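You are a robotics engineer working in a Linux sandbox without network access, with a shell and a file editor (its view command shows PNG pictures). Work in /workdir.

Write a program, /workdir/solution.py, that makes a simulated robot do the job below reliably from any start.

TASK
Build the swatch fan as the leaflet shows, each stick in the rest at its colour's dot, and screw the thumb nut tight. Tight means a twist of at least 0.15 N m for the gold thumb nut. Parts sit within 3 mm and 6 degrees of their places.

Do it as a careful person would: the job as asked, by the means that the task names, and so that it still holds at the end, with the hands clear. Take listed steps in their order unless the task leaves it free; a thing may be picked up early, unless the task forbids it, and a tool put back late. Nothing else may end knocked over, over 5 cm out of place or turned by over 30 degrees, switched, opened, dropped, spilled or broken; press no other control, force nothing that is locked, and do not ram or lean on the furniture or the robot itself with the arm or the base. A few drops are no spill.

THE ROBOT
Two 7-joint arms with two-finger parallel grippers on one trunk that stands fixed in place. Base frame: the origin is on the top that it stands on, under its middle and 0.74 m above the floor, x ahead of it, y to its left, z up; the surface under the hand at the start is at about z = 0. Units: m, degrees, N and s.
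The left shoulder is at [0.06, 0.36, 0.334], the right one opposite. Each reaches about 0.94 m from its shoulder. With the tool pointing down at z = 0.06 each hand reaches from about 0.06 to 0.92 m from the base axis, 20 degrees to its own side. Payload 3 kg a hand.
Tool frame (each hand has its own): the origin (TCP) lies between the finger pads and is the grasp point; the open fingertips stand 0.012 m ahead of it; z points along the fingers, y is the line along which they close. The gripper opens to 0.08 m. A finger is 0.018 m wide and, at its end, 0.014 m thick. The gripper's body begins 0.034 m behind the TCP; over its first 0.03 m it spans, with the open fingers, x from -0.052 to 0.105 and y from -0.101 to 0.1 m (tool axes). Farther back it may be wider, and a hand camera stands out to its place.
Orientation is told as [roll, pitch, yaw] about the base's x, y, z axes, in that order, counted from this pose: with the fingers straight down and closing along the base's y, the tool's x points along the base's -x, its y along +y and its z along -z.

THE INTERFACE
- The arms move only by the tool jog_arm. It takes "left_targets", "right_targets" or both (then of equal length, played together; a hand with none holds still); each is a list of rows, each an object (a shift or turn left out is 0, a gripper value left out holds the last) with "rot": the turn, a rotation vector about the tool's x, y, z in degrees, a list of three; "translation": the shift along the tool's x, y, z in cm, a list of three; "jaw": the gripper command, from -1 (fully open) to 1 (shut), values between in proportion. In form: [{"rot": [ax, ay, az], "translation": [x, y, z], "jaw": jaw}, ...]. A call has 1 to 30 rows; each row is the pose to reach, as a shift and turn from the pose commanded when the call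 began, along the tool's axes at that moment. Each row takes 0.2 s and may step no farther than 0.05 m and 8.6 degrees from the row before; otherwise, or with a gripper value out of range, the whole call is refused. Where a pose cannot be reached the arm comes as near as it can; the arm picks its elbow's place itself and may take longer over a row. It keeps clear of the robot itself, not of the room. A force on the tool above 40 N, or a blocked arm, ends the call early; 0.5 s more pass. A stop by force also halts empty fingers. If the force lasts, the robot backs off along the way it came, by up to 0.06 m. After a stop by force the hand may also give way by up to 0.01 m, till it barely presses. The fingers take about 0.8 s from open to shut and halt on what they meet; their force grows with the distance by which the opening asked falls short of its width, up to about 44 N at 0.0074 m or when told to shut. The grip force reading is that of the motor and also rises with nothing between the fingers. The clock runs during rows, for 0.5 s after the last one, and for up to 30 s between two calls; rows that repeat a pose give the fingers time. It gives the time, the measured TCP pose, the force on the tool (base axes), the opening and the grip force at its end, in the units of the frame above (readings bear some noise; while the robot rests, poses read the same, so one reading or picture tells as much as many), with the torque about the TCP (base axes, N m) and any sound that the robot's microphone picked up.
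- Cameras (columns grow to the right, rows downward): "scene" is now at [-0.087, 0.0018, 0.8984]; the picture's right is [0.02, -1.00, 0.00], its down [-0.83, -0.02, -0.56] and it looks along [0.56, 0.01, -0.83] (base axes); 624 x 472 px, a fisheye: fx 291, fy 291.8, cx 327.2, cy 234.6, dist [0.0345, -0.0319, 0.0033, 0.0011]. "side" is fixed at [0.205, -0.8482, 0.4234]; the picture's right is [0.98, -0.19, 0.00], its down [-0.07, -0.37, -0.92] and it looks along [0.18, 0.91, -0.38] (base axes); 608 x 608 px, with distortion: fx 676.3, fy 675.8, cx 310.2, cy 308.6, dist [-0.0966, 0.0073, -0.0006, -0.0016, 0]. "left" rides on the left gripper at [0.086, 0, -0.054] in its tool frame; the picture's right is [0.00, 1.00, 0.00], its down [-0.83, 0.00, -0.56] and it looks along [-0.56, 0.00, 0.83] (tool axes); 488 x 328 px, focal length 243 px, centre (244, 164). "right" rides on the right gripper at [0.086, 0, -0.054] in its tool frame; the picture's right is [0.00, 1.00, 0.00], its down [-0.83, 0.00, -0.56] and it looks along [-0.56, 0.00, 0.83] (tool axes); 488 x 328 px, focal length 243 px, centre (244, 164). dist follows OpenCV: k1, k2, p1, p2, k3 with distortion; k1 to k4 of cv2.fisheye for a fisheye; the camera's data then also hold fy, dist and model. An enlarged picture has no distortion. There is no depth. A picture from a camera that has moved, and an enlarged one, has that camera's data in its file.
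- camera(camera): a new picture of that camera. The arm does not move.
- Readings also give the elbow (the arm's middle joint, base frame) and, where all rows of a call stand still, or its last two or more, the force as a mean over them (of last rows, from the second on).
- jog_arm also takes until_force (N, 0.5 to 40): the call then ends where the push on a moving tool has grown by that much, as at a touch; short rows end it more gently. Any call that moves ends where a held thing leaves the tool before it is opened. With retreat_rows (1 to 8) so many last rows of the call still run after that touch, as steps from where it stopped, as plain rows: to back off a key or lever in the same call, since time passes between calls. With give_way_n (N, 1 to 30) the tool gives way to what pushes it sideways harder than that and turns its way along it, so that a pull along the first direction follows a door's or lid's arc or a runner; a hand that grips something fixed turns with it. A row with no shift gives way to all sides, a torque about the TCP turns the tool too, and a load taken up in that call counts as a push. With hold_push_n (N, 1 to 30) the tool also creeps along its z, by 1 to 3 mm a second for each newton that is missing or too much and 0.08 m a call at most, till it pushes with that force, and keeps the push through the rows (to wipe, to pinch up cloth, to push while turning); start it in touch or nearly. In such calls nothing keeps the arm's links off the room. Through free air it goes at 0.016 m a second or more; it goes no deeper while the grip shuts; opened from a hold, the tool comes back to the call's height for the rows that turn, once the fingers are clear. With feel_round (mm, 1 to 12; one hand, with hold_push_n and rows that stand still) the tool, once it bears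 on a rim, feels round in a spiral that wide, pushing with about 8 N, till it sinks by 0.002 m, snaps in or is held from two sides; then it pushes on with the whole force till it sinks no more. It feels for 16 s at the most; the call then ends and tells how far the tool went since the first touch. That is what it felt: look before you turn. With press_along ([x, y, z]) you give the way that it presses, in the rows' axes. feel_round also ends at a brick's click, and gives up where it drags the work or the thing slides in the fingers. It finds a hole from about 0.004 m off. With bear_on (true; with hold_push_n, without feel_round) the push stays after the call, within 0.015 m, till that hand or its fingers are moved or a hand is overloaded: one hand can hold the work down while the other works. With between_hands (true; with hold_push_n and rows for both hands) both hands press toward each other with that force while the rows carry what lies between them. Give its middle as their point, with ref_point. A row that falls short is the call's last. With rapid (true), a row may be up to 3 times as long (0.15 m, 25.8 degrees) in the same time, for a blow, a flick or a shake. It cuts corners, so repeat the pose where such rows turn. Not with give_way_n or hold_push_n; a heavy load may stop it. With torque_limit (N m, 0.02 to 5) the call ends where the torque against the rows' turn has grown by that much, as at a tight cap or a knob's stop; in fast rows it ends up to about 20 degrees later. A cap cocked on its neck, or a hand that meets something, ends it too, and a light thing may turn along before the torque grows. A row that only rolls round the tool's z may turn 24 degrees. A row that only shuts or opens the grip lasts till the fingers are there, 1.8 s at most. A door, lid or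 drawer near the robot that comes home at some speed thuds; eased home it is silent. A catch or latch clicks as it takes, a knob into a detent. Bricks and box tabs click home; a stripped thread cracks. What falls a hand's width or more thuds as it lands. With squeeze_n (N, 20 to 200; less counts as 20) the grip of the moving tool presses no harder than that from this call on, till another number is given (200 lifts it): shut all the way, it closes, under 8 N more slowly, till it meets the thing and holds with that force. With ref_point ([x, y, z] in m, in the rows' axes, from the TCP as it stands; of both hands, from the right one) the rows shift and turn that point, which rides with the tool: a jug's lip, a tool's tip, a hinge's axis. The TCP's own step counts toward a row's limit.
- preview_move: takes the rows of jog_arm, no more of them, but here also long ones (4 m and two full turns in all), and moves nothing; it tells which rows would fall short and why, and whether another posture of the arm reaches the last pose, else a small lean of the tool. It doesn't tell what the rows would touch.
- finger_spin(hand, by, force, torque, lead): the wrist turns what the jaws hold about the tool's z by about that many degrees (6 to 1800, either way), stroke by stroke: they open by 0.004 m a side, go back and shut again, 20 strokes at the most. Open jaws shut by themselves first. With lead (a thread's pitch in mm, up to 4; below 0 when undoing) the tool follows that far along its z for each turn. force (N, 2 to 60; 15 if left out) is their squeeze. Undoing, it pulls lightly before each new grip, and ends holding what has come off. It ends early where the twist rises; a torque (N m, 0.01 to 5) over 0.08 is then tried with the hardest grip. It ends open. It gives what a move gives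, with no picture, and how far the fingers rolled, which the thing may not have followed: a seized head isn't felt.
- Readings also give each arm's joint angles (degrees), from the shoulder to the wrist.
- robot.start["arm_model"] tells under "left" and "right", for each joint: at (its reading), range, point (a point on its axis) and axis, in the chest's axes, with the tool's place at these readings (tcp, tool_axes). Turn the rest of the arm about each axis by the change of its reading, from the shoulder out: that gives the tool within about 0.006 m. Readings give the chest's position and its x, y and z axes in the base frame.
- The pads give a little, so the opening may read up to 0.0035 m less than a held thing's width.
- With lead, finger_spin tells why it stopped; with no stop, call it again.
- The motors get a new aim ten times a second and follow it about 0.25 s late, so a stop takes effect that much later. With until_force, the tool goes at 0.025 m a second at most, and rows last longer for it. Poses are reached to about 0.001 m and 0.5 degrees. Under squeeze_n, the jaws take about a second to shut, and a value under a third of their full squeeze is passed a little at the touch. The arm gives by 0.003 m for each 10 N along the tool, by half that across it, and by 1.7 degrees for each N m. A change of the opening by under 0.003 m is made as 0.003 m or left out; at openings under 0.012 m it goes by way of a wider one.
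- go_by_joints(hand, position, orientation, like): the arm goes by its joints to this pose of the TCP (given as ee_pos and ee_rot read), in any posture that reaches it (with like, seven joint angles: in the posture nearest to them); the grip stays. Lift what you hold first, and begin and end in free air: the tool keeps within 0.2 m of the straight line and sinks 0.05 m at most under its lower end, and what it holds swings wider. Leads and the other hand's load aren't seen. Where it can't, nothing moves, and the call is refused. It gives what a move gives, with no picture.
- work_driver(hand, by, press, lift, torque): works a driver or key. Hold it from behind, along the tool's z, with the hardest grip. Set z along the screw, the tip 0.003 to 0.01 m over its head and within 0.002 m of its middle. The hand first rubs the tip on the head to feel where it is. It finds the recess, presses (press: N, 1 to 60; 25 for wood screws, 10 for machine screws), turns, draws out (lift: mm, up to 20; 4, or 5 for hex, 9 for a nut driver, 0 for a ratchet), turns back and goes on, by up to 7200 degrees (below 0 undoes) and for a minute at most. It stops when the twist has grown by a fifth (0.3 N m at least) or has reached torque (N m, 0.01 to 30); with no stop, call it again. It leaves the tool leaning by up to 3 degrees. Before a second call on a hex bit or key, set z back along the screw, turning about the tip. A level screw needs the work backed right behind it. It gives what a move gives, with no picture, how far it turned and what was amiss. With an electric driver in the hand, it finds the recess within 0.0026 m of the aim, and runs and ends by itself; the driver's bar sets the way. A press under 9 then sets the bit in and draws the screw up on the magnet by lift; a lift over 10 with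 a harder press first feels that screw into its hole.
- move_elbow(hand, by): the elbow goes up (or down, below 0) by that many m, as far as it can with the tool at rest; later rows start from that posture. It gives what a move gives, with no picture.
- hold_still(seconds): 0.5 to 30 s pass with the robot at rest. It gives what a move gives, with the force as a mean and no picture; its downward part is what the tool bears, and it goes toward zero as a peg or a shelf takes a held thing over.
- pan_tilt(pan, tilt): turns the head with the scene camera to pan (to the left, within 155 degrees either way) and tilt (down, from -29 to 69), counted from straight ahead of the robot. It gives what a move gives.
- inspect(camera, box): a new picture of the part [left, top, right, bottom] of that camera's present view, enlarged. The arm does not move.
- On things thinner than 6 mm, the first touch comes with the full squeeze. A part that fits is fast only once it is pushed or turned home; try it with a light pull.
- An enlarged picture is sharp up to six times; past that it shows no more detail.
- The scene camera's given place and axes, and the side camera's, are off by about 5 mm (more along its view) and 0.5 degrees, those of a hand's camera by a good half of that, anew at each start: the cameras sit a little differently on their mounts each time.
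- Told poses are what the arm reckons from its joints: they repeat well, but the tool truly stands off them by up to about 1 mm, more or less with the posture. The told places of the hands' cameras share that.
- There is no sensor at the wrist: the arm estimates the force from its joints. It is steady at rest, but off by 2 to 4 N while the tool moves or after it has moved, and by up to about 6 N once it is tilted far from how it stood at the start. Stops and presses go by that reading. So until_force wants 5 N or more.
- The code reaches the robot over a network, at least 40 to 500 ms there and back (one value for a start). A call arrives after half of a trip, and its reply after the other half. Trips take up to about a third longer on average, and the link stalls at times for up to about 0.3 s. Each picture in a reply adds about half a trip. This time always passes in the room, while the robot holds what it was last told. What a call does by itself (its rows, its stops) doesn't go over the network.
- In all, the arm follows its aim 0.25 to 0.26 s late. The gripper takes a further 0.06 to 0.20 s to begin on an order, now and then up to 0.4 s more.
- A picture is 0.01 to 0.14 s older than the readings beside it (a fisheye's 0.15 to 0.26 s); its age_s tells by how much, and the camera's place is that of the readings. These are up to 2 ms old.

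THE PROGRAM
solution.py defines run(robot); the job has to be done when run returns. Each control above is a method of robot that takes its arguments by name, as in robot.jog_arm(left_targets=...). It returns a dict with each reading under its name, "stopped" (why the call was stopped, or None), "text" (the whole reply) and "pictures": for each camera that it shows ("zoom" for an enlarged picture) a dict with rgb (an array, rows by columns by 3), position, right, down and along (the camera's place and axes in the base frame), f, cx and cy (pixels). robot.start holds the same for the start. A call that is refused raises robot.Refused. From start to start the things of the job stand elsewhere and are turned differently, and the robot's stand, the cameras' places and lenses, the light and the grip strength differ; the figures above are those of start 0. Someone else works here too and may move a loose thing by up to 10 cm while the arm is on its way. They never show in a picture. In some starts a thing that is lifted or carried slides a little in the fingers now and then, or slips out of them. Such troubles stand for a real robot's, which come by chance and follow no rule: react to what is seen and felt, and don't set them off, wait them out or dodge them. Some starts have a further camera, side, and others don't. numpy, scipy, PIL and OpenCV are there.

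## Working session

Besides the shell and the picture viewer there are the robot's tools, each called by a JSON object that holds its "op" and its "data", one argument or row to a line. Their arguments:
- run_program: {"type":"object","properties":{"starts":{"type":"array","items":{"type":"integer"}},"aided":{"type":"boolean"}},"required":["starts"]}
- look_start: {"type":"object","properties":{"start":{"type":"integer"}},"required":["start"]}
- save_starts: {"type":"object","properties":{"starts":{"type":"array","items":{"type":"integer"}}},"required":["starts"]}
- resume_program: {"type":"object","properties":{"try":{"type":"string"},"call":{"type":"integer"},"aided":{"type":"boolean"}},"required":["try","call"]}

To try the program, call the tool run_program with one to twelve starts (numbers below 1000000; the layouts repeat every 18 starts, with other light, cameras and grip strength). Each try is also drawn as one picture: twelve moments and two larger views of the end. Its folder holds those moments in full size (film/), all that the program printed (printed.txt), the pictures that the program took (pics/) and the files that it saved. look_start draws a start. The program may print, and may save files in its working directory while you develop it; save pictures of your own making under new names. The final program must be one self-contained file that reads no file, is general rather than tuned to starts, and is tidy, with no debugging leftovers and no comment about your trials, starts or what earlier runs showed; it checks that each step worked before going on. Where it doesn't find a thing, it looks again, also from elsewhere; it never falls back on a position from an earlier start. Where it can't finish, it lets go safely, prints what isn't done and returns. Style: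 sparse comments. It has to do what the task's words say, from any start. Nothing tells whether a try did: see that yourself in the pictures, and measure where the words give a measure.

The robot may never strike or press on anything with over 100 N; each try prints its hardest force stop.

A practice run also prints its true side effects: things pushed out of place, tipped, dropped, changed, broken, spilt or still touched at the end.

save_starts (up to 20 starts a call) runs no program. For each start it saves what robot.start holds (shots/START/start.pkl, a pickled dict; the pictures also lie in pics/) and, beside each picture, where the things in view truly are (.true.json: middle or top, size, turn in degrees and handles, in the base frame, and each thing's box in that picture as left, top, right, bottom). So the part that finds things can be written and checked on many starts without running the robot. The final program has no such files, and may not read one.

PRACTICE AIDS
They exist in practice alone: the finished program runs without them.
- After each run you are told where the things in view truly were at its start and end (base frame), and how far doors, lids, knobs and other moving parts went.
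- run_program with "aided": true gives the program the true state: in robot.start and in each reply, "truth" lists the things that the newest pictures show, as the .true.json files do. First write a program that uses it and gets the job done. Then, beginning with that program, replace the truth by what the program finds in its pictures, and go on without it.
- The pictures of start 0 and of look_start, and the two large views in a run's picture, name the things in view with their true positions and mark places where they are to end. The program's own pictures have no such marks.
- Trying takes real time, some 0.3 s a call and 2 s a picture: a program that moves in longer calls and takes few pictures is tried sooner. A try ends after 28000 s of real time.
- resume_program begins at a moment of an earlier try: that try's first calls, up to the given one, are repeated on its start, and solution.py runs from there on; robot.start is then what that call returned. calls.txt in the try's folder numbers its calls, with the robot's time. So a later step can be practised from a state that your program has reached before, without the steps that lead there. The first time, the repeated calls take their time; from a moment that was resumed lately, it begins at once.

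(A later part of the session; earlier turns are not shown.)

```bash
cd /workdir && cat p2_arm.py; cat dev.py; cat build.sh; cat mkresume.py; cat det.sh brief.sh
```

```text
# ---------------------------------------------------------------- arms

# A hand's pose is that of an upright frame at the TCP whose x points away from its camera.
DOWN = np.diag([-1.0, 1.0, -1.0])
FINGER = 12.0
HOVER, HIGH = 115.0, 310.0
BODY = np.array([[-105, 0, 70], [0, 100, 60], [0, -100, 60], [52, 0, 60]])


def crowding(T):
    """Grows where the body of a hand at this pose comes near a shoulder, the head's pole or the leaflet."""
    x, y, z = carry(T, BODY).T
    excess = np.r_[125 - np.hypot(x - 60, np.abs(y) - 360), 75 - np.hypot(x, y), (x - 0.45 * z - 405) / 5]
    return np.sum((excess.clip(0) / 2) ** 2)


def slab(T, start, end, half, z=0.0):
    """Points on a rectangle along the x axis of a pose."""
    x, y = np.meshgrid(np.linspace(start, end, int(end - start) // 3 + 2), np.linspace(-half, half, int(half) + 1))
    return carry(T, np.c_[x.ravel(), y.ravel(), np.full(x.size, z)])


def headroom(T, opening, points):
    """How much farther a hand at this pose could go along its fingers before it meets one of the points."""
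    x, y, z = carry(inv(T), points).T
    fingers = (np.abs(x) < 10.5) & (np.abs(y) < opening / 2 + 15)
    body = (x > -108) & (x < 55) & (np.abs(y) < 104)
    return min(-FINGER - z[fingers].max(initial=-99), 28 - z[body].max(initial=-99))


class Chain:
    """An arm's joints, for choosing its posture."""

    def __init__(self, start, name, side):
        model, chest = start['arm_model'][name], np.array(start['chest position'])
        self.side = side
        self.at, self.axes = np.array(model['at']), np.array(model['axis'])
        self.low, self.high = np.array(model['range']).T
        self.points = 1000 * (np.array(model['point']) + chest)
        self.tcp, self.tool = 1000 * (np.array(model['tcp']) + chest), np.array(model['tool_axes']).T @ DOWN

    def forward(self, joints):
        """The hand's pose and the place of each joint."""
        axes, shift, places, T = np.eye(3), np.zeros(3), [], np.eye(4)
        for point, axis, angle in zip(self.points, self.axes, np.radians(joints - self.at)):
            places.append(axes @ point + shift)
            axes = axes @ cv2.Rodrigues(axis * angle)[0]
            shift = places[-1] - axes @ point
        T[:3, :3], T[:3, 3] = axes @ self.tool, axes @ self.tcp + shift
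        return T, places

    def strain(self, joints, places):
        """Grows with a twisted arm, and near joint limits, the head's pole, the other shoulder and the side."""
        room = np.minimum(joints - self.low, self.high - joints)
        forearm = np.linspace(places[3], places[4], 4)
        pole = np.hypot(forearm[:, 0] + 0.12 * forearm[:, 2], forearm[:, 1])
        shoulder = np.linalg.norm(places[4][:2] - self.points[0, :2] * [1, -1])
        excess = np.r_[([25, 20, 25, 13, 25, 15, 26] - room) / [5, 5, 5, 4, 5, 4, 6], (48 - joints[3]) / 5,
                       (170 - pole) / 20, (190 - shoulder) / 5, (abs(places[3][1]) - 420) / 20]
        return np.r_[joints[[2, 4]] / [30, 50], excess.clip(0)]

    def solve(self, T, seed):
        """The strain and the joint angles of an easy posture near seed."""
        def misses(joints):
            hand, places = self.forward(joints)
            turn = cv2.Rodrigues(hand[:3, :3] @ T[:3, :3].T)[0].ravel()
            return np.r_[(hand[:3, 3] - T[:3, 3]) / 2, 200 * turn, self.strain(joints, places)]

        best = least_squares(misses, np.clip(seed, self.low + 2, self.high - 2), bounds=(self.low, self.high),
                             max_nfev=60, ftol=1e-4)
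        return 2 * best.cost, best.x

    def easiest(self, T):
        x, y = T[:2, 3] - self.points[0, :2]
        bearing = np.degrees(np.arctan2(y, x))
        wrist = wrap(self.side * (parts_of(T)[3] - bearing) + 45) - 45
        return self.solve(T, [-self.side * bearing, 10, 0, 135, 0, 40, wrist])


class Arm:
    def __init__(self, robot, name):
        self.robot, self.name = robot, name
        self.side = 1 if name == 'left' else -1
        self.chain = Chain(robot.start, name, self.side)
        self.offset = np.zeros(3)
        self.read(robot.start)
        self.aim, self.shut = self.pose, False
        self.lens = View(robot.camera(camera=name)['pictures'][name])
        self.mount = inv(self.pose) @ self.lens.told
        self.correction, self.calibrated = np.eye(4), False
        self.rest = pose(570, 360 * self.side, HIGH + 20)
        self.gate = pose(340, 0, HIGH)

    def read(self, reply):
        place = 1000 * np.array(reply[self.name + '_ee_pos']) - self.offset
        self.pose = pose(*place, *reply[self.name + '_ee_rot'][::-1])
        self.joints = np.array(reply[self.name + '_joint angles'])
        self.opening = 1000 * reply[self.name + '_opening']
        self.twist = reply[self.name + '_ft_torque'][2]
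        self.stopped = reply['stopped']

    def learn_offset(self, views):
        """Tells the steady offset of the pose readings from the camera's place on the turning hand."""
        terms = np.vstack([np.c_[np.eye(2), view.hand[:2, :2]] for view in views])
        gaps = np.concatenate([(view.reading - view.hand)[:2, 3] for view in views])
        x, y, ahead, aside = np.linalg.lstsq(terms, gaps, rcond=None)[0]
        self.offset += x, y, 0
        self.mount = pose(-ahead, -aside) @ self.mount

    def effort(self, T):
        """How hard it is to work at a pose and to hover over it."""
        strain, joints = self.chain.easiest(T)
        high = at_height(T, HOVER)
        return max(strain, self.chain.solve(high, joints)[0]) + crowding(T)

    def arrived(self, reply, goal):
        self.read(reply)
        there = not self.stopped and max(apart(self.pose, goal)) < 4
        self.aim = goal if there else self.pose
        return there

    def jog(self, goal, shift, turn, count, settle, grip, **options):
        rows = [dict(rot=(DOWN @ turn * part).tolist(), translation=(DOWN @ shift * part / 10).tolist(), **grip)
                for part in np.minimum(np.arange(1, count + settle + 1) / count, 1)]
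        return self.arrived(self.robot.jog_arm(**{self.name + '_targets': rows}, **options), goal)

    def move(self, goal, step=20.0, settle=1, **options):
        """Goes straight to a pose, in rows of about step mm. Tells whether it got there."""
        change = inv(self.aim) @ goal
        shift, turn = change[:3, 3], Rotation.from_matrix(change[:3, :3]).as_rotvec(degrees=True)
        count = np.ceil(max(np.linalg.norm(shift) / step, np.linalg.norm(turn) / min(8, step / 2)))
        return self.jog(goal, shift, turn, int(np.clip(count, 1, 30 - settle)), settle, {}, **options)

    def go(self, goal, step=20.0, settle=1, **options):
        if not self.move(goal, step, settle, **options):
            raise Trouble(f'the {self.name} hand did not get to its goal')

    def roll(self, yaw, sink=0.0, step=8.0, settle=1, **options):
        """Turns the hand about its fingers, also by more than half a turn."""
        count = max(int(np.ceil(abs(yaw) / step)), 1)
        return self.jog(self.aim @ pose(z=-sink, yaw=yaw), [0, 0, -sink], [0, 0, yaw], count, settle, {}, **options)

    def grip(self, opening, **options):
        self.jog(self.aim, np.zeros(3), np.zeros(3), 1, 3, {'jaw': 1 - opening / 40}, **options)
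        self.shut = opening == 0

    def rise(self, z, step=20.0):
        if self.aim[2, 3] < z - 1:
            self.move(at_height(self.aim, z), step)

    def swing(self, T, joints):
        """Goes to a pose by the joints. Tells whether the robot found a way."""
        try:
            reply = self.robot.go_by_joints(hand=self.name, position=((T[:3, 3] + self.offset) / 1000).tolist(),
                                            orientation=parts_of(T)[:2:-1].tolist(), like=joints.tolist())
        except self.robot.Refused:
            return False
        return self.arrived(reply, T)

    def travel(self, goal, posture=None):
        """Goes through free air to a pose and posture, in stages that neither sink nor swing out ahead."""
        first, lowest, farthest = self.joints, min(self.pose[2, 3], goal[2, 3]), max(self.pose[0, 3], goal[0, 3])
        last = (self.chain.easiest(goal) if posture is None else self.chain.solve(goal, posture))[1]
        count = int(np.max(np.abs(last - first) / [30, 30, 40, 30, 40, 40, 120])) + 1
        for part in np.arange(1, count + 1) / count:
            joints = first + (last - first) * part
            stage = self.chain.forward(joints)[0] if part < 1 else goal.copy()
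            stage[[0, 2], 3] = min(stage[0, 3], farthest), max(stage[2, 3], lowest)
            there = self.swing(stage, joints)
            # Jogged toward a tight fold, the arm would swing its elbow out.
            if not there and not self.stopped and joints[3] < max(150, self.joints[3] - 5):
                there = self.move(stage, 15)
            if self.stopped or part == 1 and not there:
                raise Trouble(f'the {self.name} arm did not get to its goal')

    @property
    def parked(self):
        return apart(self.pose, self.rest)[0] < 20

    def park(self):
        if not self.parked:
            self.rise(HOVER)
            self.travel(self.gate)
            self.travel(self.rest)

    def look(self, at=None, zoom=3.0):
        """A view from the hand's camera, whole or enlarged about a point."""
        if at is None:
            picture = self.robot.camera(camera=self.name)['pictures'][self.name]
        else:
            half = self.lens.size / zoom / 2
            middle = self.lens.project(at, self.pose @ self.mount @ self.correction).clip(half, self.lens.size - half)
            box = [int(round(edge)) for edge in (*middle - half, *middle + half)]
            picture = self.robot.inspect(camera=self.name, box=box)['pictures']['zoom']
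        view = View(picture, self.correction, free_below=0.26)
        view.hand, view.reading = view.told @ inv(self.mount), self.pose
        return view


# ================================================================ dev harness
import pickle, traceback
np.set_printoptions(precision=2, suppress=True, linewidth=170)
LOG = []
import builtins
DETAIL = []
def print(*a, **k):
    line = ' '.join(str(x) for x in a); DETAIL.append(line)
    if not line.startswith(('  ', 'CHOOSE')) or 'heard' in line: builtins.print(line[:200])
ARM_MODEL = {'left': {'at': [25.87, 15.21, 4.44, 101.84, -1.31, 63.01, 30.79], 'range': [[-164.0, 164.0], [-99.0, 99.0], [-164.0, 164.0], [6.0, 174.0], [-164.0, 164.0], [-33.0, 179.0], [-209.0, 119.0]], 'point': [[0.06, 0.36, 0.0], [0.06, 0.36, 0.0], [0.1346, 0.3238, 0.305], [0.2032, 0.2834, 0.2834], [0.5304, 0.091, 0.1825], [0.5304, 0.091, 0.1825], [0.606, 0.046, 0.0755]], 'axis': [[0.0, 0.0, -1.0], [0.4363, 0.8998, 0.0], [-0.2361, 0.1145, -0.965], [0.5023, 0.8645, -0.0203], [-0.7657, 0.4556, 0.454], [0.5113, 0.8594, 0.0001], [0.0002, -0.0002, 1.0]], 'slides': [False, False, False, False, False, False, False], 'tcp': [0.606, 0.046, -0.0245], 'tool_axes': [[-1.0, -0.0006, 0.0002], [-0.0006, 1.0, 0.0002], [-0.0002, 0.0002, -1.0]]}, 'right': {'at': [-1.0, -40.21, -1.16, 156.46, -0.99, 63.82, -1.47], 'range': [[-164.0, 164.0], [-99.0, 99.0], [-164.0, 164.0], [6.0, 174.0], [-164.0, 164.0], [-33.0, 179.0], [-209.0, 119.0]], 'point': [[0.06, -0.36, 0.0], [0.06, -0.36, 0.0], [-0.144, -0.3564, 0.2414], [-0.081, -0.3592, 0.2946], [0.2997, -0.3705, 0.1987], [0.2997, -0.3705, 0.1987], [0.3875, -0.373, 0.0916]], 'axis': [[0.0, 0.0, 1.0], [0.0174, 0.9998, 0.0], [-0.6454, 0.0113, 0.7637], [0.0329, 0.9994, 0.0131], [0.8965, -0.0237, -0.4424], [0.0253, 0.9997, -0.0024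], [-0.0014, -0.0023, -1.0]], 'slides': [False, False, False, False, False, False, False], 'tcp': [0.3874, -0.3732, -0.0084], 'tool_axes': [[-1.0, -0.0004, 0.0014], [-0.0004, 1.0, -0.0023], [-0.0014, -0.0023, -1.0]]}}
class Spy:
    def __init__(s, r): s._r = r; s.start = {'arm_model': ARM_MODEL, **r.start}; s.Refused = r.Refused; s.n = 0
    def __getattr__(s, name):
        f = getattr(s._r, name)
        def call(**kw):
            s.n += 1
            try: r = f(**kw)
            except s.Refused as e:
                print('  #', s.n, name, 'REFUSED', str(e)[:200]); raise
            s.last = r
            h = kw.get('hand') or next((k[:-8] for k in kw if k.endswith('_targets')), None)
            if h and (VERBOSE and name!='go_by_joints' or r['stopped'] or name == 'finger_spin'):
                print('  #', s.n, name, h, r['t'], r[h+'_ee_pos'], r[h+'_ee_rot'], r[h+'_joint angles'] if name=='go_by_joints' else '', 'F', r[h+'_force'], r[h+'_opening'], r[h+'_grasp_force'], (r['stopped'] or '')[:150])
            if name == 'finger_spin' or 'sound' in r['text'].lower() or 'heard' in r['text'].lower(): print('     TEXT', ' | '.join(l for l in r['text'].split('\n') if not l.startswith(('left_','right_','chest','head','t:')))[:600])
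            return r
        return call
VERBOSE = False
def trace(owner, name, show):
    f = owner[name] if isinstance(owner, dict) else getattr(owner, name)
    def g(*a, **k):
        r = f(*a, **k); show(r, *a); return r
    owner.__setitem__(name, g) if isinstance(owner, dict) else setattr(owner, name, g)
P = lambda T: None if T is None else parts_of(T)
def keep(view, tag, **k):
    LOG.append(dict(tag=tag, n=SPY.n, told=view.told, camera=view.camera, f=view.f, middle=view.middle, rgb=cv2.imencode('.png', view.rgb.astype(np.uint8))[1] if tag in ('look', 'notice') else None, hand=getattr(view,'hand',None), last_row=view.last_row, **k))
trace(Job, 'see_stand', lambda r, j, v, *a: (print('   stand', SPY.n, P(r)[:4]), keep(v, 'stand', T=r, seated=j.seated)))
trace(Job, 'see_stick', lambda r, j, v, *a: (print('   stick', SPY.n, P(r)), keep(v, 'stick', T=r)))
trace(Job, 'see_held_stick', lambda r, j, v, *a: (print('   held', SPY.n, P(inv(j.held))[:5], 'eye', r[:3, 3] - j.places.get('stand', np.eye(4))[:3, 3]), keep(v, 'held', T=r)))
trace(globals(), 'find_post_tip', lambda r, v, g: (print('   tip', SPY.n, r[0] - g, round(r[1], 2)), keep(v, 'tip', guess=g, r=r)))
trace(globals(), 'camera_correction', lambda r, *a: print('   calib', P(r[0]), P(r[1])[:4], r[2]))
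trace(globals(), 'in_seat', lambda r, S, T, i: print('   in_seat', SPY.n, r, (carry(inv(S @ seat(i)) @ T, [[0, 0, 0], [88, 0, 0]]) - [[0, 0, 0], [88, 0, 0]]).ravel()))
trace(Arm, 'learn_offset', lambda r, a, v: print('   offset', a.name, a.offset, a.mount[:3, 3]))
trace(Job, 'centre', lambda r, j, *a: print('   centred', SPY.n, r))
trace(Job, 'notice', lambda r, j, v: (print('   notice', SPY.n, {k: P(T)[[0, 1, 3]].round().astype(int).tolist() for k, T in j.places.items()}), keep(v, 'notice')))
trace(Job, 'choose', lambda r, j, n, o: print('CHOOSE', n, *((r[0].name, '/'.join(map(str, r[1:]))) if isinstance(r, tuple) else (getattr(r, 'name', r),)), {(k[0].name[0] + '/'.join(map(str, k[1:])) if isinstance(k, tuple) else getattr(k, 'name', k)): round(float(v), 1) for k, v in o.items() if v < 20}))
trace(Job, 'plan_strokes', lambda r, j, a: print('   strokes', a.name, round(r[0], 1), r[1:]))
trace(Job, 'see_nut', lambda r, j, *v: print('   nut', SPY.n, P(j.places['nut'])[:3], 'in hand', P(inv(v[-1].hand) @ j.places['nut'])[:3], 'OVER' if r else ''))
trace(Job, 'see_held_nut', lambda r, j: print('   held nut', SPY.n, P(j.held)[:3], r[:3, 3] - j.places['stand'][:3, 3]))
trace(Job, 'pinch', lambda r, j, a, *k: print('   pinch', SPY.n, a.opening, SPY.last[a.name + '_grasp_force']))
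trace(Job, 'see_nut_on_post', lambda r, j, *v: print('   nut on post', SPY.n, None if r is None else r[:3, 3] - j.places['stand'][:3, 3]))
trace(Arm, 'arrived', lambda r, a, reply, goal: r or a.stopped or print('  # SHORT', SPY.n, a.name, P(goal), P(a.pose), a.joints))
trace(Arm, 'swing', lambda r, a, T, q: r and np.abs(a.joints - q).max() > 12 and print('  # POSTURE', SPY.n, a.name, q.round(), a.joints.round()))
_grip = Arm.grip
def grip(a, opening, **k):
    t = a.twist; _grip(a, opening, **k)
    if opening == 34: print('   twist', SPY.n, round(t - a.twist, 2))
Arm.grip = grip
trace(Arm, 'look', lambda v, a, *r: keep(v, 'look'))
_run = run
def run(robot):
    global SPY
    SPY = Spy(robot)
    try: _run(SPY)
    except Exception: print(traceback.format_exc())
    print('END t', SPY.last.get('t'), 'calls', SPY.n)
    pickle.dump(LOG, open('log.pkl', 'wb')); open('detail.txt', 'w').write('\n'.join(DETAIL) + '\n')
trace(globals(), 'settled', lambda r, v, T, p: print('   settled', SPY.n, P(r), r is not T))
#!/bin/bash
cd /workdir; cat p1_see.py p2_arm.py p3_job.py > solution.py
[ "$1" = dev ] && cat dev.py >> solution.py
python3 -c "import solution"
"""usage: mkresume.py RUN:COLOUR[:k] ...  builds solution.py that resumes after the (k-th) test drop of that part"""
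import sys,re,subprocess
subprocess.run(['./build.sh'])
from lay import *
cases={}
for a in sys.argv[1:]:
    run,colour,*k=a.split(':'); s=int(run.split('start')[1]); txt=open(f'runs/{run}/detail.txt').read()
    m=list(re.finditer(rf'TEST DROP {colour} call (\d+)',txt))[int(k[0]) if k else 0]
    n=int(m.group(1))-txt[:m.start()].count('REFUSED')+1
    t=float(open(f'runs/{run}/calls.txt').read().split('\n')[n-1].split()[1])
    L=layout(s%18); cases[t]=(colour,{k:parts_of(L[k]).round(1).tolist() for k in ORDER+['nut'] if k in L})
    print(run,colour,'call',n,'t',t)
subprocess.run(['./build.sh','dev'])
open('solution.py','a').write(f'''
CASES = {cases!r}
VERBOSE = True
def _run(robot):
    colour, homes = CASES[min(CASES, key=lambda t: abs(t - robot.start['t']))]
    j = Job(robot); j.seated = (ORDER + ['nut']).index(colour)
    j.homes = {{k: pose(*v) for k, v in homes.items()}}; j.strayed.add(colour); j.handled.update((ORDER + ['nut'])[:j.seated + 1])
    j.places = {{k: T for k, T in j.homes.items() if k not in j.handled}}
    for a in j.arms: a.rise(HOVER)
    first = j.seated
    for _ in range(14):
        try: j.recover(); (j.add_stick if j.seated < 7 else j.add_nut)()
        except (Trouble, robot.Refused) as e: print('trouble:', e)
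        if j.seated > first or j.tight: return print('RECOVERED')
    print('FAILED')
trace(Job, 'turn_over', lambda r, j: print('turned over', SPY.n))
trace(Job, 'put_back', lambda r, j: print('put back', SPY.n))
trace(Job, 'drag', lambda r, j, *a: print('dragged', SPY.n))
''')
#!/bin/bash
grep -v "notice\|POSTURE\|  stand\|calib\|offset\|  held\|  tip\|centred\|in_seat" /workdir/runs/$1/detail.txt | sed 's/ {.*//; s/stopped in row/row/; s/(\(left\|right\) hand): the force on the tool//; s/; the command.*//; s/TEXT.*heard/heard/' | cut -c1-170
#!/bin/bash
for d in /workdir/runs/$1; do echo "=== $(basename $d)"; grep -v "^   \(held\|in_seat [0-9]* True\|stand\|stick\|tip\|notice\|nut\|twist\|strokes\|calib\|pinch\)" $d/detail.txt | sed 's/ {.*}//; s/the commanded pose.*//' | cut -c1-${2:-230} | awk '/^CHOOSE/{printf "[%s %s %s] ",$2,$3,$4; c=1; next}{if(c)print ""; c=0; print}'; grep "^   pinch" $d/detail.txt | head -1; grep "^   twist" $d/detail.txt | awk '{printf "%s ",$3}'; echo; done
```

```bash
cd /workdir && cat p1_see.py
```

```text
"""Builds the swatch fan: seven sticks over the post into their rests, then the thumb nut.

Lengths are in mm and angles in degrees. Poses are 4x4 matrices in the base frame.
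"""
from collections import Counter
from contextlib import suppress
from itertools import product

import cv2
import numpy as np
from scipy.ndimage import gaussian_filter1d, map_coordinates
from scipy.optimize import least_squares
from scipy.spatial.transform import Rotation

# The leaflet's order, from the lowest rest to the highest, with each colour's hue.
HUES = {'purple': 270, 'blue': 226, 'teal': 180, 'green': 120, 'yellow': 50, 'orange': 17, 'red': 357}
ORDER = list(HUES)

# Stand: origin on the table under the post, x toward the middle dot.
PLATE_TOP, COLLAR_TOP, POST_TOP = 14.0, 24.0, 57.0
RIM, BACK, DOT_RING, REST_STEP = 140.9, 35.6, 133.0, 25.0
# Stick: origin in the middle of the eye on the top face, x toward the nail.
THICK, WIDTH, NAIL = 3.0, 11.0, 16.0
# Nut: origin in the middle of the top face.
NUT_HIGH, NUT_WIDE = 14.0, 25.0


class Trouble(Exception):
    """A step did not work."""


def pose(x=0.0, y=0.0, z=0.0, yaw=0.0, pitch=0.0, roll=0.0):
    out = np.eye(4)
    out[:3, :3] = Rotation.from_euler('xyz', [roll, pitch, yaw], degrees=True).as_matrix()
    out[:3, 3] = x, y, z
    return out


def parts_of(T):
    """The arguments of pose() that give T."""
    return np.r_[T[:3, 3], Rotation.from_matrix(T[:3, :3]).as_euler('xyz', degrees=True)[::-1]]


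def inv(T):
    return np.linalg.inv(T)


def carry(T, points):
    return np.asarray(points, float) @ T[:3, :3].T + T[:3, 3]


def at_height(T, z):
    out = T.copy()
    out[2, 3] = z
    return out


def apart(A, B):
    """Distance and angle between two poses."""
    D = inv(A) @ B
    return np.linalg.norm(D[:3, 3]), np.degrees(Rotation.from_matrix(D[:3, :3]).magnitude())


def wrap(angle):
    return (angle + 180) % 360 - 180


def rest_angle(index):
    return REST_STEP * (3 - index)


def seat(index):
    """The pose of a stick in its rest, relative to the stand."""
    return pose(z=COLLAR_TOP + THICK * (index + 1), yaw=rest_angle(index))


def face(T, toward=None):
    """What takes a stick's pose to that of its upper face, or of the face that looks toward a point, and back."""
    shown = T[2, 2] if toward is None else carry(inv(T), toward)[2]
    return np.eye(4) if shown > 0 else OVER


OVER = pose(z=-THICK, roll=180)


# ---------------------------------------------------------------- pictures

RED, GREEN, WHITE, CHROMA = range(4)


class View:
    """A pinhole picture and the pose of its camera."""

    def __init__(self, picture, correction=np.eye(4), free_below=None):
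        axes = np.array([picture['right'], picture['down'], picture['along']]).T
        self.told = np.eye(4)
        self.told[:3, :3] = Rotation.from_matrix(axes).as_matrix()
        self.told[:3, 3] = 1000 * np.asarray(picture['position'])
        self.camera = self.told @ correction
        self.f = picture['f']
        self.middle = np.array([picture['cx'], picture['cy']]) - 0.5
        self.rgb = np.asarray(picture['rgb'], np.float32)
        low, high = self.rgb.min(2), self.rgb.max(2)
        self.planes = np.array([self.rgb[..., 0], self.rgb[..., 1], low, high - low])
        self.size = np.array(self.rgb.shape[1::-1])
        self.last_row = self.size[1] if free_below is None else self.middle[1] + self.f * free_below

    def project(self, points, camera=None):
        local = carry(inv(self.camera if camera is None else camera), points)
        return self.middle + self.f * local[..., :2] / np.maximum(local[..., 2:], 1.0)

    def shows(self, pixels, margin=2):
        return ((pixels > margin) & (pixels < self.size - 1 - margin)).all(-1)

    def colours(self, points):
        pixels = self.project(points)
        return np.stack([map_coordinates(self.rgb[..., c], pixels[:, ::-1].T, order=1) for c in range(3)], 1)

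    def plan(self, low, high, z, step):
        """The plane at height z as seen from above: its points, their colours, and which are in view."""
        x, y = np.meshgrid(np.arange(low[0], high[0], step), np.arange(low[1], high[1], step), indexing='ij')
        points = np.dstack([x, y, np.full_like(x, z)])
        pixels = self.project(points).astype(np.float32)
        blur = step * self.f / (self.camera[2, 3] - z) / 3
        rgb = cv2.GaussianBlur(self.rgb, (0, 0), max(blur, 0.3))
        rgb = cv2.remap(rgb, pixels[..., 0], pixels[..., 1], cv2.INTER_LINEAR, borderMode=cv2.BORDER_REPLICATE)
        return points, rgb, self.shows(pixels) & (pixels[..., 1] < self.last_row)


# ---------------------------------------------------------------- edge models

def edges(points, normals, z, plane, sign, wall=0.0):
    """Rows of x, y, z, outward normal, picture plane, sign of its change (0: any), height of the wall below."""
    points = np.asarray(points, float)
    normals = np.broadcast_to(np.asarray(normals, float), points.shape)
    one = np.ones(len(points))
    return np.c_[points, z * one, normals, plane * one, sign * one, wall * one]


def arc(radius, angles, *rest, middle=(0, 0), inward=False):
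    out = np.c_[np.cos(np.radians(angles)), np.sin(np.radians(angles))]
    return edges(np.add(middle, radius * out), -out if inward else out, *rest)


def line(start, end, count, normal, *rest):
    return edges(np.linspace(start, end, count), normal, *rest)


DOTS = np.array([carry(pose(yaw=rest_angle(i)), [DOT_RING, 0, PLATE_TOP]) for i in range(7)])

OUTLINE = np.vstack(
    [arc(RIM, np.arange(-88, 89, 2), PLATE_TOP, RED, 1, PLATE_TOP),
     line((-BACK, -132), (-BACK, 132), 45, (-1, 0), PLATE_TOP, RED, 1, PLATE_TOP)]
    + [line((-30, s * RIM), (0, s * RIM), 7, (0, s), PLATE_TOP, RED, 1, PLATE_TOP) for s in (1, -1)])

EYE = [arc(8.5, np.arange(48, 313, 11), 0, WHITE, -1, THICK),
       arc(3.5, np.arange(0, 360, 18), 0, WHITE, -1, THICK, inward=True)]

LABEL_SIDE = np.vstack(
    EYE + [line((40, -3), (40, 3), 7, (-1, 0), 0, WHITE, 1), line((80, -3), (80, 3), 5, (1, 0), 0, WHITE, 1)]
    + [line((a, s * 5.5), (b, s * 5.5), n, (0, s), 0, WHITE, -1, THICK)
       for s in (1, -1) for a, b, n in ((10, 37, 12), (83, 92, 4))]
    + [line((43, s * 4.5), (77, s * 4.5), 8, (0, s), 0, WHITE, 1) for s in (1, -1)])

PLAIN_SIDE = np.vstack(
    EYE + [line((102, -4), (102, 4), 10, (1, 0), 0, WHITE, -1, THICK)]
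    + [line((10, s * 5.5), (94, s * 5.5), 25, (0, s), 0, WHITE, -1, THICK) for s in (1, -1)])

# Each end of the nut: pairs of its sharp inner circles and its knurled rim.
ROUND = np.arange(0, 360, 8)
NUT_FACE = [(arc(3.3, ROUND, 0, GREEN, -1, inward=True), arc(11.9, ROUND, -0.6, plane, 0, 9))
            for plane in (CHROMA, WHITE)]
NUT_FOOT = [(np.vstack([arc(radius, ROUND, 0, GREEN, 0) for radius in (4.3, 8)]), arc(11.9, ROUND, -4.6, WHITE, 0, 9))]


def stand_edges(covered):
    rings = [arc(5.0, np.arange(0, 360, 30), PLATE_TOP, CHROMA, -1, middle=dot[:2]) for dot in DOTS[covered:]]
    return np.vstack([OUTLINE] + rings)


class Trace:
    """The picture's edges near those of a model at a guessed pose."""

    def __init__(self, view, model, T, reach):
        points = model[:, :3].copy()
        normals = np.c_[model[:, 3:5], np.zeros(len(model))]
        sight = carry(inv(T), view.camera[:3, 3]) - points
        walled = (sight * normals).sum(1) / np.abs(sight[:, 2]) * model[:, 7]
        points[walled > 0, 2] -= model[walled > 0, 7]
        pixels = view.project(carry(T, points))
        along = view.project(carry(T, points + np.cross(normals, [0, 0, 0.1]))) - pixels
        across = along[:, ::-1] * [1, -1] / (np.linalg.norm(along, axis=1, keepdims=True) + 1e-9)
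        scale = 10 * ((view.project(carry(T, points + 0.1 * normals)) - pixels) * across).sum(1)
        across *= np.sign(scale)[:, None]
        span = np.clip(reach * np.abs(scale), 2, 40)
        steps = np.arange(-span.max() - 2, span.max() + 2, 0.5)
        samples = pixels[:, None] + across[:, None] * steps[:, None]
        planes = np.broadcast_to(model[:, 5:6], samples.shape[:2])
        profile = map_coordinates(view.planes, [planes, samples[..., 1], samples[..., 0]], order=1, mode='nearest')
        slope = 2 * gaussian_filter1d(profile, 1.8, axis=1, order=1)
        slope = np.where(model[:, 6:7], slope * model[:, 6:7], np.abs(slope))
        liking = slope * np.maximum(1 - 0.4 * (steps / span[:, None]) ** 2, 0) * (np.abs(steps) <= span[:, None])
        rows, best = np.arange(len(model)), liking.argmax(1).clip(1, len(steps) - 2)
        before, peak, after = (slope[rows, best + k] for k in (-1, 0, 1))
        shift = steps[best] + np.clip(0.25 * (before - after) / np.minimum(before - 2 * peak + after, -1e-6), -0.5, 0.5)
        self.view, self.points, self.across, self.scale = view, points, across, np.abs(scale)
        self.found = pixels + across * shift[:, None]
        self.noise = max(0.4, 0.2 * reach * np.median(self.scale))
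        self.in_view = view.shows(pixels)
        self.used = self.in_view & (peak > 2.0) & (np.abs(shift) < span)
        self.weight = np.where(walled > 0.25, 0.25, 1.0)

    def misses(self, T, camera=None):
        return ((self.view.project(carry(T, self.points), camera) - self.found) * self.across).sum(1)

    def residuals(self, T, camera=None):
        return (self.misses(T, camera) * self.weight)[self.used]

    def matched(self, T, slack):
        return self.used & (np.abs(self.misses(T)) < np.maximum(0.8, slack * self.scale) / self.weight ** 0.5)


def soften(residuals, scale):
    """Residuals whose squares grow only slowly beyond scale."""
    return np.sign(residuals) * scale * np.sqrt(np.log1p((residuals / scale) ** 2))


def fit(views, model, guess, spread, reaches):
    """Moves a model onto the pictures' edges. spread is the guess's doubt in the terms of pose()."""
    free = np.flatnonzero(spread)
    doubt = np.asarray(spread, float)[free]

    def moved(values):
        change = np.zeros(6)
        change[free] = values * doubt
        return guess @ pose(*change)

    def residuals(values):
        T = moved(values)
        return np.concatenate([soften(t.residuals(T), t.noise) / t.noise for t in traces] + [values])

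    values = np.zeros(len(free))
    for reach in reaches:
        traces = [Trace(view, model, moved(values), reach) for view in views]
        values = least_squares(residuals, values, method='lm', max_nfev=60).x
    return moved(values), traces[-1]


# ---------------------------------------------------------------- finding things

def peaks(scores, places, least, gap, count):
    """Indices of the best scores whose places lie apart."""
    chosen = []
    for i in np.argsort(-scores)[:2000]:
        if scores[i] < least or len(chosen) == count:
            break
        if all(np.linalg.norm(places[i] - places[j]) > gap for j in chosen):
            chosen.append(i)
    return chosen


def hsv(rgb):
    """Hue in degrees, saturation and value, along the first axis."""
    flat = cv2.cvtColor(np.asarray(rgb, np.float32).reshape(1, -1, 3), cv2.COLOR_RGB2HSV)
    return np.moveaxis(flat.reshape(np.shape(rgb)), -1, 0)


def colour_name(hue):
    return min(HUES, key=lambda name: abs(wrap(hue - HUES[name])))


def track_stand(view, guess, covered, spread=(8, 8, 1, 3, 0, 0), reaches=(8, 4, 2, 1.5)):
    """The stand's pose near a guess, or None. Where sticks cover the dots, their labels count instead."""
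    T, trace = fit([view], stand_edges(covered), guess, spread, reaches)
    good, seen = trace.matched(T, 1.2), trace.in_view & (trace.found[:, 1] < view.last_row)
    rim, back, dots = slice(0, 89), slice(89, len(OUTLINE)), slice(len(OUTLINE), None)
    marks = carry(T, [carry(seat(i), [60, 0, 0]) if i < covered else DOTS[i] for i in range(7)])
    hues, tints, _ = hsv(view.colours(marks))
    right = np.array([colour_name(hue) == name for hue, name in zip(hues, ORDER)])
    labels = (right & (tints > 0.35) & view.shows(view.project(marks)))[:covered]
    round_dots = good[dots].reshape(-1, 12).sum(1) >= 8
    agreeing = labels.sum() + (round_dots & right[covered:]).sum() - (round_dots & ~right[covered:]).sum()
    rim_holds = good[rim].sum() >= max(14, 0.45 * seen[rim].sum())
    back_holds = good[back].sum() >= max(10, 0.4 * seen[back].sum())
    return T if rim_holds and agreeing >= (1 if back_holds else 2) else None


def find_stand(view, covered, low, high, step=4.0):
    """The stand's pose, from its dark outline and its row of dots."""
    points, rgb, seen = view.plan(low, high, PLATE_TOP, step)
    slope = np.array(np.gradient(cv2.GaussianBlur(np.log(rgb[..., 0] + 10), (0, 0), 0.8)))
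    slope *= cv2.erode(seen.astype(np.uint8), np.ones((5, 5))) / np.maximum(np.hypot(*slope), 0.15)
    hue, tint, value = hsv(rgb)
    chroma = (tint * value).clip(0, 255).astype(np.uint8)
    spot = seen * (1 - (cv2.medianBlur(chroma, 7) + 8.0) / (chroma + 8.0)).clip(0)
    spots = [cv2.dilate(spot * (np.abs(wrap(hue - HUES[name])) < 20), np.ones((3, 3))) for name in ORDER]
    half = int(150 / step) + 1
    scores, yaws = np.zeros(seen.shape), np.zeros(seen.shape)
    for yaw in range(0, 360, 3):
        turn = pose(yaw=yaw)[:2, :2]
        cells = tuple(np.rint(OUTLINE[:, :2] @ turn.T / step + half).astype(int).T)
        shifts = np.rint(DOTS[:, :2] @ turn.T / step).astype(int)
        score = sum(0.06 * np.roll(image, -shift, (0, 1)) for image, shift in zip(spots, shifts))
        for axis in (0, 1):
            kernel = np.zeros((2 * half + 1, 2 * half + 1))
            np.add.at(kernel, cells, OUTLINE[:, 3:5] @ turn[axis] / len(OUTLINE))
            score = score + cv2.filter2D(slope[axis], -1, kernel, borderType=cv2.BORDER_CONSTANT)
        yaws[score > scores] = yaw
        scores = np.maximum(scores, score)
    places = points.reshape(-1, 3)[:, :2]
    for i in peaks(scores.ravel(), places, 0.3, 20, 3):
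        T = track_stand(view, pose(*places[i], 0, yaws.flat[i]), covered, (8, 8, 8, 4, 0.3, 0.3))
        if T is not None:
            return T
    return None


def stick_colour(view, T):
    """The name of a stick's colour, from its label or, face down, its nail, judged against its white shaft."""
    def colours(frame, along, across=(0,)):
        return view.colours(carry(frame, list(product(along, across, [0]))))

    if face(T) is OVER:
        paint, white = np.median(colours(T, (108, 113, 118), (-4, 0, 4)), 0), colours(T @ OVER, range(46, 76, 3))
        around = np.vstack([colours(T, (108, 113, 118), (-13, 13)), colours(T, [134], (-4, 0, 4))])
        if np.median(np.linalg.norm(np.log((around + 10) / (paint + 10)), axis=1)) < 0.3:
            return None
    else:
        paint, white = np.median(colours(T, range(46, 76, 3)), 0), colours(T, (26, 30, 34, 85, 88, 91))
    white = np.median(white, 0) + 1
    hue, tint, _ = hsv(paint / np.sqrt(white / white.max() / [1.0, 0.96, 0.9]))
    return colour_name(hue) if tint > 0.25 and white.min() > 0.55 * white.max() else None


def track_stick(view, guess, spread, reaches, hidden=(0, 0), least=0.6):
    """A stick's pose near a guess, or None. hidden is a stretch of its length that isn't in view."""
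    turn = face(guess, view.camera[:3, 3])
    model = PLAIN_SIDE if turn is OVER else LABEL_SIDE
    model = model[(model[:, 0] <= hidden[0]) | (model[:, 0] > hidden[1])]
    T, trace = fit([view], model, guess @ turn, spread, reaches)
    good = trace.matched(T, 0.5)
    ends, eye = np.abs(model[:, 4]) < 0.5, trace.in_view & (model[:, 0] < 9)
    if good.sum() < least * max(trace.in_view.sum(), 0.7 * len(model)) or good[ends].sum() < 4:
        return None
    return None if turn is OVER and good[eye].sum() < 0.6 * eye.sum() else T @ turn


def find_sticks(view, low, high, z, step=1.5):
    """Rough poses of the sticks in view by colour, from the pattern of white and coloured parts on either face."""
    points, rgb, seen = view.plan(low, high, z, step)
    white = rgb.min(2)
    around = cv2.medianBlur(white.clip(0, 255).astype(np.uint8), 25)
    cells = np.argwhere(seen & (white > 1.2 * around + 8) & (white > 0.55 * rgb.max(2)))
    cells = cells[(cells.sum(1) % 2 == 0)]
    level = np.log(white + 12)
    tint = 1 - white / (rgb.max(2) + 1)
    groups = {'shaft': [(x, 0) for x in (11, 17, 23, 29, 35)] + [(0, 6), (0, -6)], 'gap': [(85, 0), (91, 0)],
              'label': [(x, y) for x in (45, 60, 75) for y in (2, -2)], 'nail': [(106, 3), (106, -3), (115, 0)],
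              'left': [(x, 10) for x in (15, 33, 88)], 'right': [(x, -10) for x in (15, 33, 88)],
              'ring': [(-6, 0), (0, 6), (0, -6)], 'eye': [(0, 0), (-12, 0)]}
    scores, yaws = np.zeros((2, len(cells))), np.zeros((2, len(cells)))
    for yaw in range(0, 360, 3):
        turn = pose(yaw=yaw)[:2, :2]

        def mean(image, name):
            offsets = np.rint((np.array(groups[name]) - [35, 0]) @ turn.T / step).astype(int)
            index = (cells[:, None] + offsets).clip(0, np.array(seen.shape) - 1)
            return image[index[..., 0], index[..., 1]].mean(1)

        shaft, gap, label, nail, left, right, ring, eye = (mean(level, name) for name in groups)
        sides, bare = np.maximum(left, right), mean(tint, 'shaft')
        score = np.array([
            np.min([shaft - label, gap - label, gap - nail, 1.5 * ((shaft + gap) / 2 - sides),
                    2.5 * (mean(tint, 'label') - bare)], 0),
            np.min([label - nail, gap - nail, 1.5 * (np.min([shaft, label, gap], 0) - sides), 1.5 * (ring - eye),
                    2.5 * (mean(tint, 'nail') - bare)], 0)])
        yaws[score > scores] = yaw
        scores = np.maximum(scores, score)
    places = points[cells[:, 0], cells[:, 1]]
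    found = {}
    for side, turn in enumerate((np.eye(4), OVER)):
        for i in peaks(scores[side], places, 0.3, 12, 14):
            guess = pose(*places[i], yaws[side, i]) @ pose(-35) @ turn
            T = track_stick(view, guess, (5, 3, 12, 3, 5, 8), (6, 3, 2, 1), least=0.5)
            colour = None if T is None else stick_colour(view, T)
            if colour:
                found.setdefault(colour, T)
    return found


def track_nut(views, guess, spread, reaches, end=NUT_FACE):
    """The middle of the nut's upper end near a guess, or None."""
    for circles, knurl in end:
        T = fit(views, np.vstack([circles, knurl]), guess, spread, reaches)[0]
        T = fit(views, circles, T, spread, (1, 0.6))[0]
        last, inner = fit(views[-1:], circles, T, spread, (1, 0.6))
        rim = Trace(views[-1], knurl, last, 1.5)
        share = rim.matched(last, 0.9).sum() / max(rim.in_view.sum(), len(knurl) / 2)
        if share + inner.matched(last, 0.3).mean() > 1.45:
            return T
    return None


def find_nut(view, low, high, z, step=1.0):
    """The nut's rough pose, from its dark hole and its round face, which is gold or glares."""
    points, rgb, seen = view.plan(low, high, z, step)
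    hue, tint, value = hsv(rgb)
    cells = np.argwhere(seen & (value < 0.85 * cv2.medianBlur(value.clip(0, 255).astype(np.uint8), 15)))
    if not len(cells):
        return None

    def ring(image, radius):
        angles = np.arange(12) * np.pi / 6
        offsets = np.rint(radius / step * np.c_[np.cos(angles), np.sin(angles)]).astype(int)
        index = (cells[:, None] + offsets).clip(0, np.array(seen.shape) - 1)
        return image[index[..., 0], index[..., 1]]

    gold, level = tint * (np.abs(hue - 45) < 17), np.log(rgb + 10)
    shine = np.maximum(gold, 0.4 * (value > 225))
    face = np.minimum(np.sort(np.c_[ring(shine, 6), ring(shine, 9)], 1)[:, 3], np.sort(ring(gold, 10), 1)[:, 8])
    hole = ring(level[..., 0], 5.5).min(1) - ring(level[..., 0], 1.5).mean(1)
    rim = np.sort(np.linalg.norm(ring(level, 9) - ring(level, 15), axis=2), 1)[:, 5]
    scores = np.min([2 * (face - 0.15), 1.5 * hole, rim], 0)
    places = points[cells[:, 0], cells[:, 1]]
    best = peaks(scores, places, 0.25, 10, 1)
    return pose(*places[best[0]]) if best else None


def find_post_tip(view, guess, step=0.1):
    """The middle of the post's flat, chamfered tip near a guess, and how clearly it stands out."""
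    points, rgb, _ = view.plan(guess[:2] - 6, guess[:2] + 6, guess[2], step)
    down, across = np.gradient(cv2.GaussianBlur(np.log(rgb + 20), (0, 0), 1.2), axis=(0, 1))
    score = 0
    for angle in np.radians(np.arange(0, 360, 7.5)):
        c, s = np.cos(angle), np.sin(angle)
        radial = np.linalg.norm(c * down + s * across, axis=2)
        radial = radial / (radial + 0.02)
        for radius, weight in ((2.0, 1.0), (1.4, -0.5), (0.9, -0.5)):
            shift = -round(radius * c / step), -round(radius * s / step)
            score = score + weight / 48 * np.roll(radial, shift, (0, 1))
    score[np.linalg.norm(points - guess, axis=2) > 2.5] = -1
    best = np.unravel_index(score.argmax(), score.shape)
    return points[best], score[best]
```

```bash
cd /workdir && for f in p1_see p2_arm p3_job; do cp $f.py ${f%%_*}_v46.bak; done; ./build.sh dev
```

```text
(no output)
```

{"op": "run_program", "data": {
  "starts": [122,27]
}}

```text
start 122: the program ran to its end; ended at 867 s after 428 calls; force stops 0; side effects: none; picture: runs/047_start122/film.png
truly, at the start (base frame, m): swatch stand middle [0.274, -0.047, 0.028], turned -98.0 degrees; purple display stick middle [0.249, 0.21, 0.019], turned -98.0 degrees; blue display stick middle [0.241, -0.292, 0.019], turned -86.0 degrees; teal display stick middle [0.245, -0.334, 0.019], turned -86.0 degrees; green display stick middle [0.261, 0.293, 0.019], turned -98.0 degrees; yellow display stick middle [0.243, 0.168, 0.019], turned -98.0 degrees; orange display stick middle [0.238, -0.25, 0.019], turned -86.0 degrees; red display stick middle [0.255, 0.251, 0.019], turned -98.0 degrees; gold thumb nut middle [0.244, -0.376, 0.015], turned 94.0 degrees; swatch fan leaflet middle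 [0.54, -0.098, 0.133], turned -80.0 degrees; parts board middle [0.244, -0.313, 0.009], turned -86.0 degrees
truly, at the end (base frame, m): swatch stand middle [0.272, -0.047, 0.028], turned -98.0 degrees; purple display stick middle [0.243, 0.016, 0.026], turned -23.0 degrees; blue display stick middle [0.264, 0.0, 0.029], turned -49.0 degrees; teal display stick middle [0.277, -0.022, 0.032], turned -73.0 degrees; green display stick middle [0.279, -0.047, 0.035], turned -98.0 degrees; yellow display stick middle [0.269, -0.071, 0.038], turned -123.0 degrees; orange display stick middle [0.251, -0.09, 0.041], turned -148.0 degrees; red display stick middle [0.226, -0.098, 0.044], turned -174.0 degrees; gold thumb nut middle [0.22, -0.039, 0.052], turned -137.0 degrees; swatch fan leaflet middle [0.54, -0.098, 0.133], turned -80.0 degrees; purple towel middle [0.318, 0.464, 0.023], its own corners [[0.24, 0.528, 0.003], [0.312, 0.411, 0.002], [0.429, 0.407, 0.003], [0.284, 0.546, 0.011]], 25% lying open
The fan is built and the nut is tight.
END t 866.6 calls 428

start 27: the program ran to its end; ended at 640 s after 404 calls; force stops 0; side effects: none; picture: runs/047_start27/film.png
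truly, at the start (base frame, m): swatch stand middle [0.228, 0.038, 0.028], turned -14.0 degrees; purple display stick middle [0.309, 0.253, 0.019], turned -92.0 degrees; blue display stick middle [0.276, -0.247, 0.019], turned -92.0 degrees; teal display stick middle [0.274, -0.289, 0.019], turned -92.0 degrees; green display stick middle [0.312, 0.337, 0.019], turned -92.0 degrees; yellow display stick middle [0.308, 0.211, 0.019], turned -92.0 degrees; orange display stick middle [0.277, -0.205, 0.019], turned -92.0 degrees; red display stick middle [0.311, 0.295, 0.019], turned -92.0 degrees; gold thumb nut middle [0.268, -0.331, 0.015], turned 88.0 degrees; swatch fan leaflet middle [0.565, 0.033, 0.133], turned -83.0 degrees; parts board middle [0.276, -0.268, 0.009], turned -92.0 degrees; parts board middle [0.311, 0.274, 0.009], turned -92.0 degrees
truly, at the end (base frame, m): swatch stand middle [0.227, 0.039, 0.028], turned -14.0 degrees; purple display stick middle [0.162, 0.016, 0.026], turned 61.0 degrees; blue display stick middle [0.179, 0.035, 0.029], turned 37.0 degrees; teal display stick middle [0.203, 0.045, 0.032], turned 11.0 degrees; green display stick middle [0.229, 0.045, 0.035], turned -14.0 degrees; yellow display stick middle [0.251, 0.034, 0.038], turned -39.0 degrees; orange display stick middle [0.267, 0.014, 0.041], turned -64.0 degrees; red display stick middle [0.274, -0.012, 0.044], turned -90.0 degrees; gold thumb nut middle [0.214, -0.013, 0.052], turned 92.0 degrees; purple towel middle [0.368, 0.514, 0.023], its own corners [[0.29, 0.578, 0.003], [0.362, 0.461, 0.002], [0.479, 0.457, 0.003], [0.333, 0.596, 0.011]], 25% lying open; swatch fan leaflet middle [0.565, 0.033, 0.133], turned -83.0 degrees; parts board middle [0.311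, 0.274, 0.009], turned -92.0 degrees; parts board middle [0.276, -0.268, 0.009], turned -92.0 degrees
The fan is built and the nut is tight.
END t 640.2 calls 404
```

```bash
cd /workdir && ./det.sh 047_start122 | sed -n '/CHOOSE red/,$p'; echo ======; ./det.sh 047_start27 | sed -n '/CHOOSE red/,$p'
```

```text
CHOOSE red left 30
   stick 243 [197.22 259.07  22.04  -8.71   2.23   5.83]
   stick 245 [197.13 259.21  21.18  -8.45   1.67   7.18]
   stick 247 [196.72 259.14  20.51  -8.48   0.55   5.67]
   pinch 249 10.0 33.0
CHOOSE nut left 210/0
   twist 282 0.02
  # 283 go_by_joints REFUSED it found no way there; nothing moved
  # 285 go_by_joints REFUSED it found no way there; nothing moved
   nut 288 [ 242.89 -376.73   19.36] in hand [  6.42  -7.96 -96.03] 
   nut 290 [ 243.82 -376.33   20.96] in hand [ -0.72   0.95 -25.09] 
   nut 292 [ 244.97 -375.5    22.08] in hand [-1.06  0.55 -0.79] 
   pinch 294 24.1 33.0
  # 297 go_by_joints REFUSED it found no way there; nothing moved
  # SHORT 298 left [ 113.48 -296.23  115.4  -122.69    7.86    1.41] [ 243.83 -375.74  115.3  -150.     -0.1     0.  ] [ 39.5  77.   69.5  65.8 -69.2  77.3 -49.4]
  # 299 go_by_joints REFUSED it found no way there; nothing moved
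  # SHORT 300 left [ 157.24 -169.14  116.13  -68.53    7.19    9.5 ] [ 235.03 -354.84  115.6  -142.1     1.3     0.6 ] [ 32.8  85.5  83.2  73.8 -85.   85.4 -36. ]
  # 318 jog_arm left 601.4 [0.2204, -0.0393, 0.065] [-0.2, -0.1, 0.0]  F [2.2, 1.4, 1.8] 0.0241 33.0 row 17  changed by as much as was asked
   twist 320 -0.02
   strokes left 2.0 (np.float64(-22.229131293100806), 200)
   strokes right 2.1 (np.float64(217.11929325688993), 200)
CHOOSE strokes left
   twist 322 -0.01
   nut on post 328 [-0.02  0.24 64.24]
   twist 333 0.02
   nut on post 335 [ 0.09 -0.25 63.35]
   twist 339 -0.01
   nut on post 341 [-0.07 -0.22 63.06]
   twist 345 -0.03
   nut on post 347 [-0.32 -0.4  62.42]
   twist 351 -0.01
   nut on post 353 [-0.25 -0.37 62.04]
   twist 357 -0.04
   nut on post 359 [-0.1  -0.1  61.48]
   twist 363 -0.02
   nut on post 365 [-0.28  0.25 60.92]
   twist 369 0.0
   nut on post 371 [-0.31  0.15 60.39]
   twist 375 0.02
   nut on post 377 [-0.31 -0.09 59.58]
   twist 381 0.04
   nut on post 383 [-0.31 -0.04 59.19]
   twist 387 -0.01
   nut on post 389 [-0.24 -0.   58.61]
  # 392 jog_arm left 798.9 [0.2207, -0.0396, 0.0599] [-0.2, 0.0, 150.7]  F [-1.7, -0.3, 1.0] 0.0237 32.9 row 24 (left hand): the torque grew by the amount asked
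   twist 393 -0.04
   nut on post 395 [-0.36 -0.02 58.22]
   twist 399 0.15
   twist 404 -0.03
   twist 409 0.26
   nut on post 411 [-0.32  0.11 58.17]
   twist 415 0.03
   twist 420 0.35
   nut on post 422 [-0.28  0.11 58.32]
The fan is built and the nut is tight.
END t 866.6 calls 428
======
CHOOSE red right 0
   stick 241 [251.1  297.73  23.16  -2.28   2.63  -0.37]
   stick 243 [251.41 297.78  21.25  -2.19   1.03  -0.01]
   stick 245 [251.34 297.67  20.43  -2.19   0.53   0.19]
   pinch 247 10.200000000000001 29.7
CHOOSE nut left 330/0
   twist 269 0.01
  # 276 go_by_joints REFUSED it found no way there; nothing moved
   nut 279 [ 270.16 -331.02   19.63] in hand [  5.07  -2.41 -94.96] 
   nut 281 [ 269.59 -330.68   20.73] in hand [ -0.58   0.05 -25.06] 
   nut 283 [ 269.88 -330.83   20.83] in hand [ 0.03 -0.07 -0.95] 
   pinch 285 24.1 30.2
  # 288 go_by_joints REFUSED it found no way there; nothing moved
   twist 301 0.02
   strokes left 2.0 (np.float64(-21.215578168295792), 200)
   strokes right 2.0 (np.float64(219.9400867763929), 200)
CHOOSE strokes left
   twist 303 0.0
   nut on post 309 [ 0.27 -0.57 64.54]
   twist 314 0.02
   nut on post 316 [ 0.65  0.08 63.72]
   twist 320 0.01
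   nut on post 322 [ 0.68  0.1  63.07]
   twist 326 -0.02
   nut on post 328 [ 0.7  -0.03 62.46]
   twist 332 0.0
   nut on post 334 [ 0.61  0.16 61.95]
   twist 338 -0.02
   nut on post 340 [ 0.73  0.11 61.38]
   twist 344 -0.02
   nut on post 346 [ 0.46  0.33 60.87]
   twist 350 0.05
   nut on post 352 [ 0.34  0.35 60.22]
   twist 356 -0.03
   nut on post 358 [ 0.37  0.03 59.86]
   twist 362 -0.01
   nut on post 364 [ 0.61  0.06 59.16]
   twist 368 -0.01
   nut on post 370 [ 0.3   0.17 58.75]
  # 373 jog_arm left 594.9 [0.2145, -0.0124, 0.0597] [0.0, -0.3, 164.2]  F [1.0, 1.1, 2.0] 0.0241 30.4 row 23 (left hand): the torque grew by the amount asked
   twist 374 -0.19
   nut on post 376 [ 0.53  0.24 58.25]
   twist 380 0.24
   nut on post 382 [ 0.35  0.36 58.32]
   twist 386 0.16
   twist 391 0.0
   twist 396 0.32
   nut on post 398 [ 0.31  0.17 58.25]
The fan is built and the nut is tight.
END t 640.2 calls 404
```

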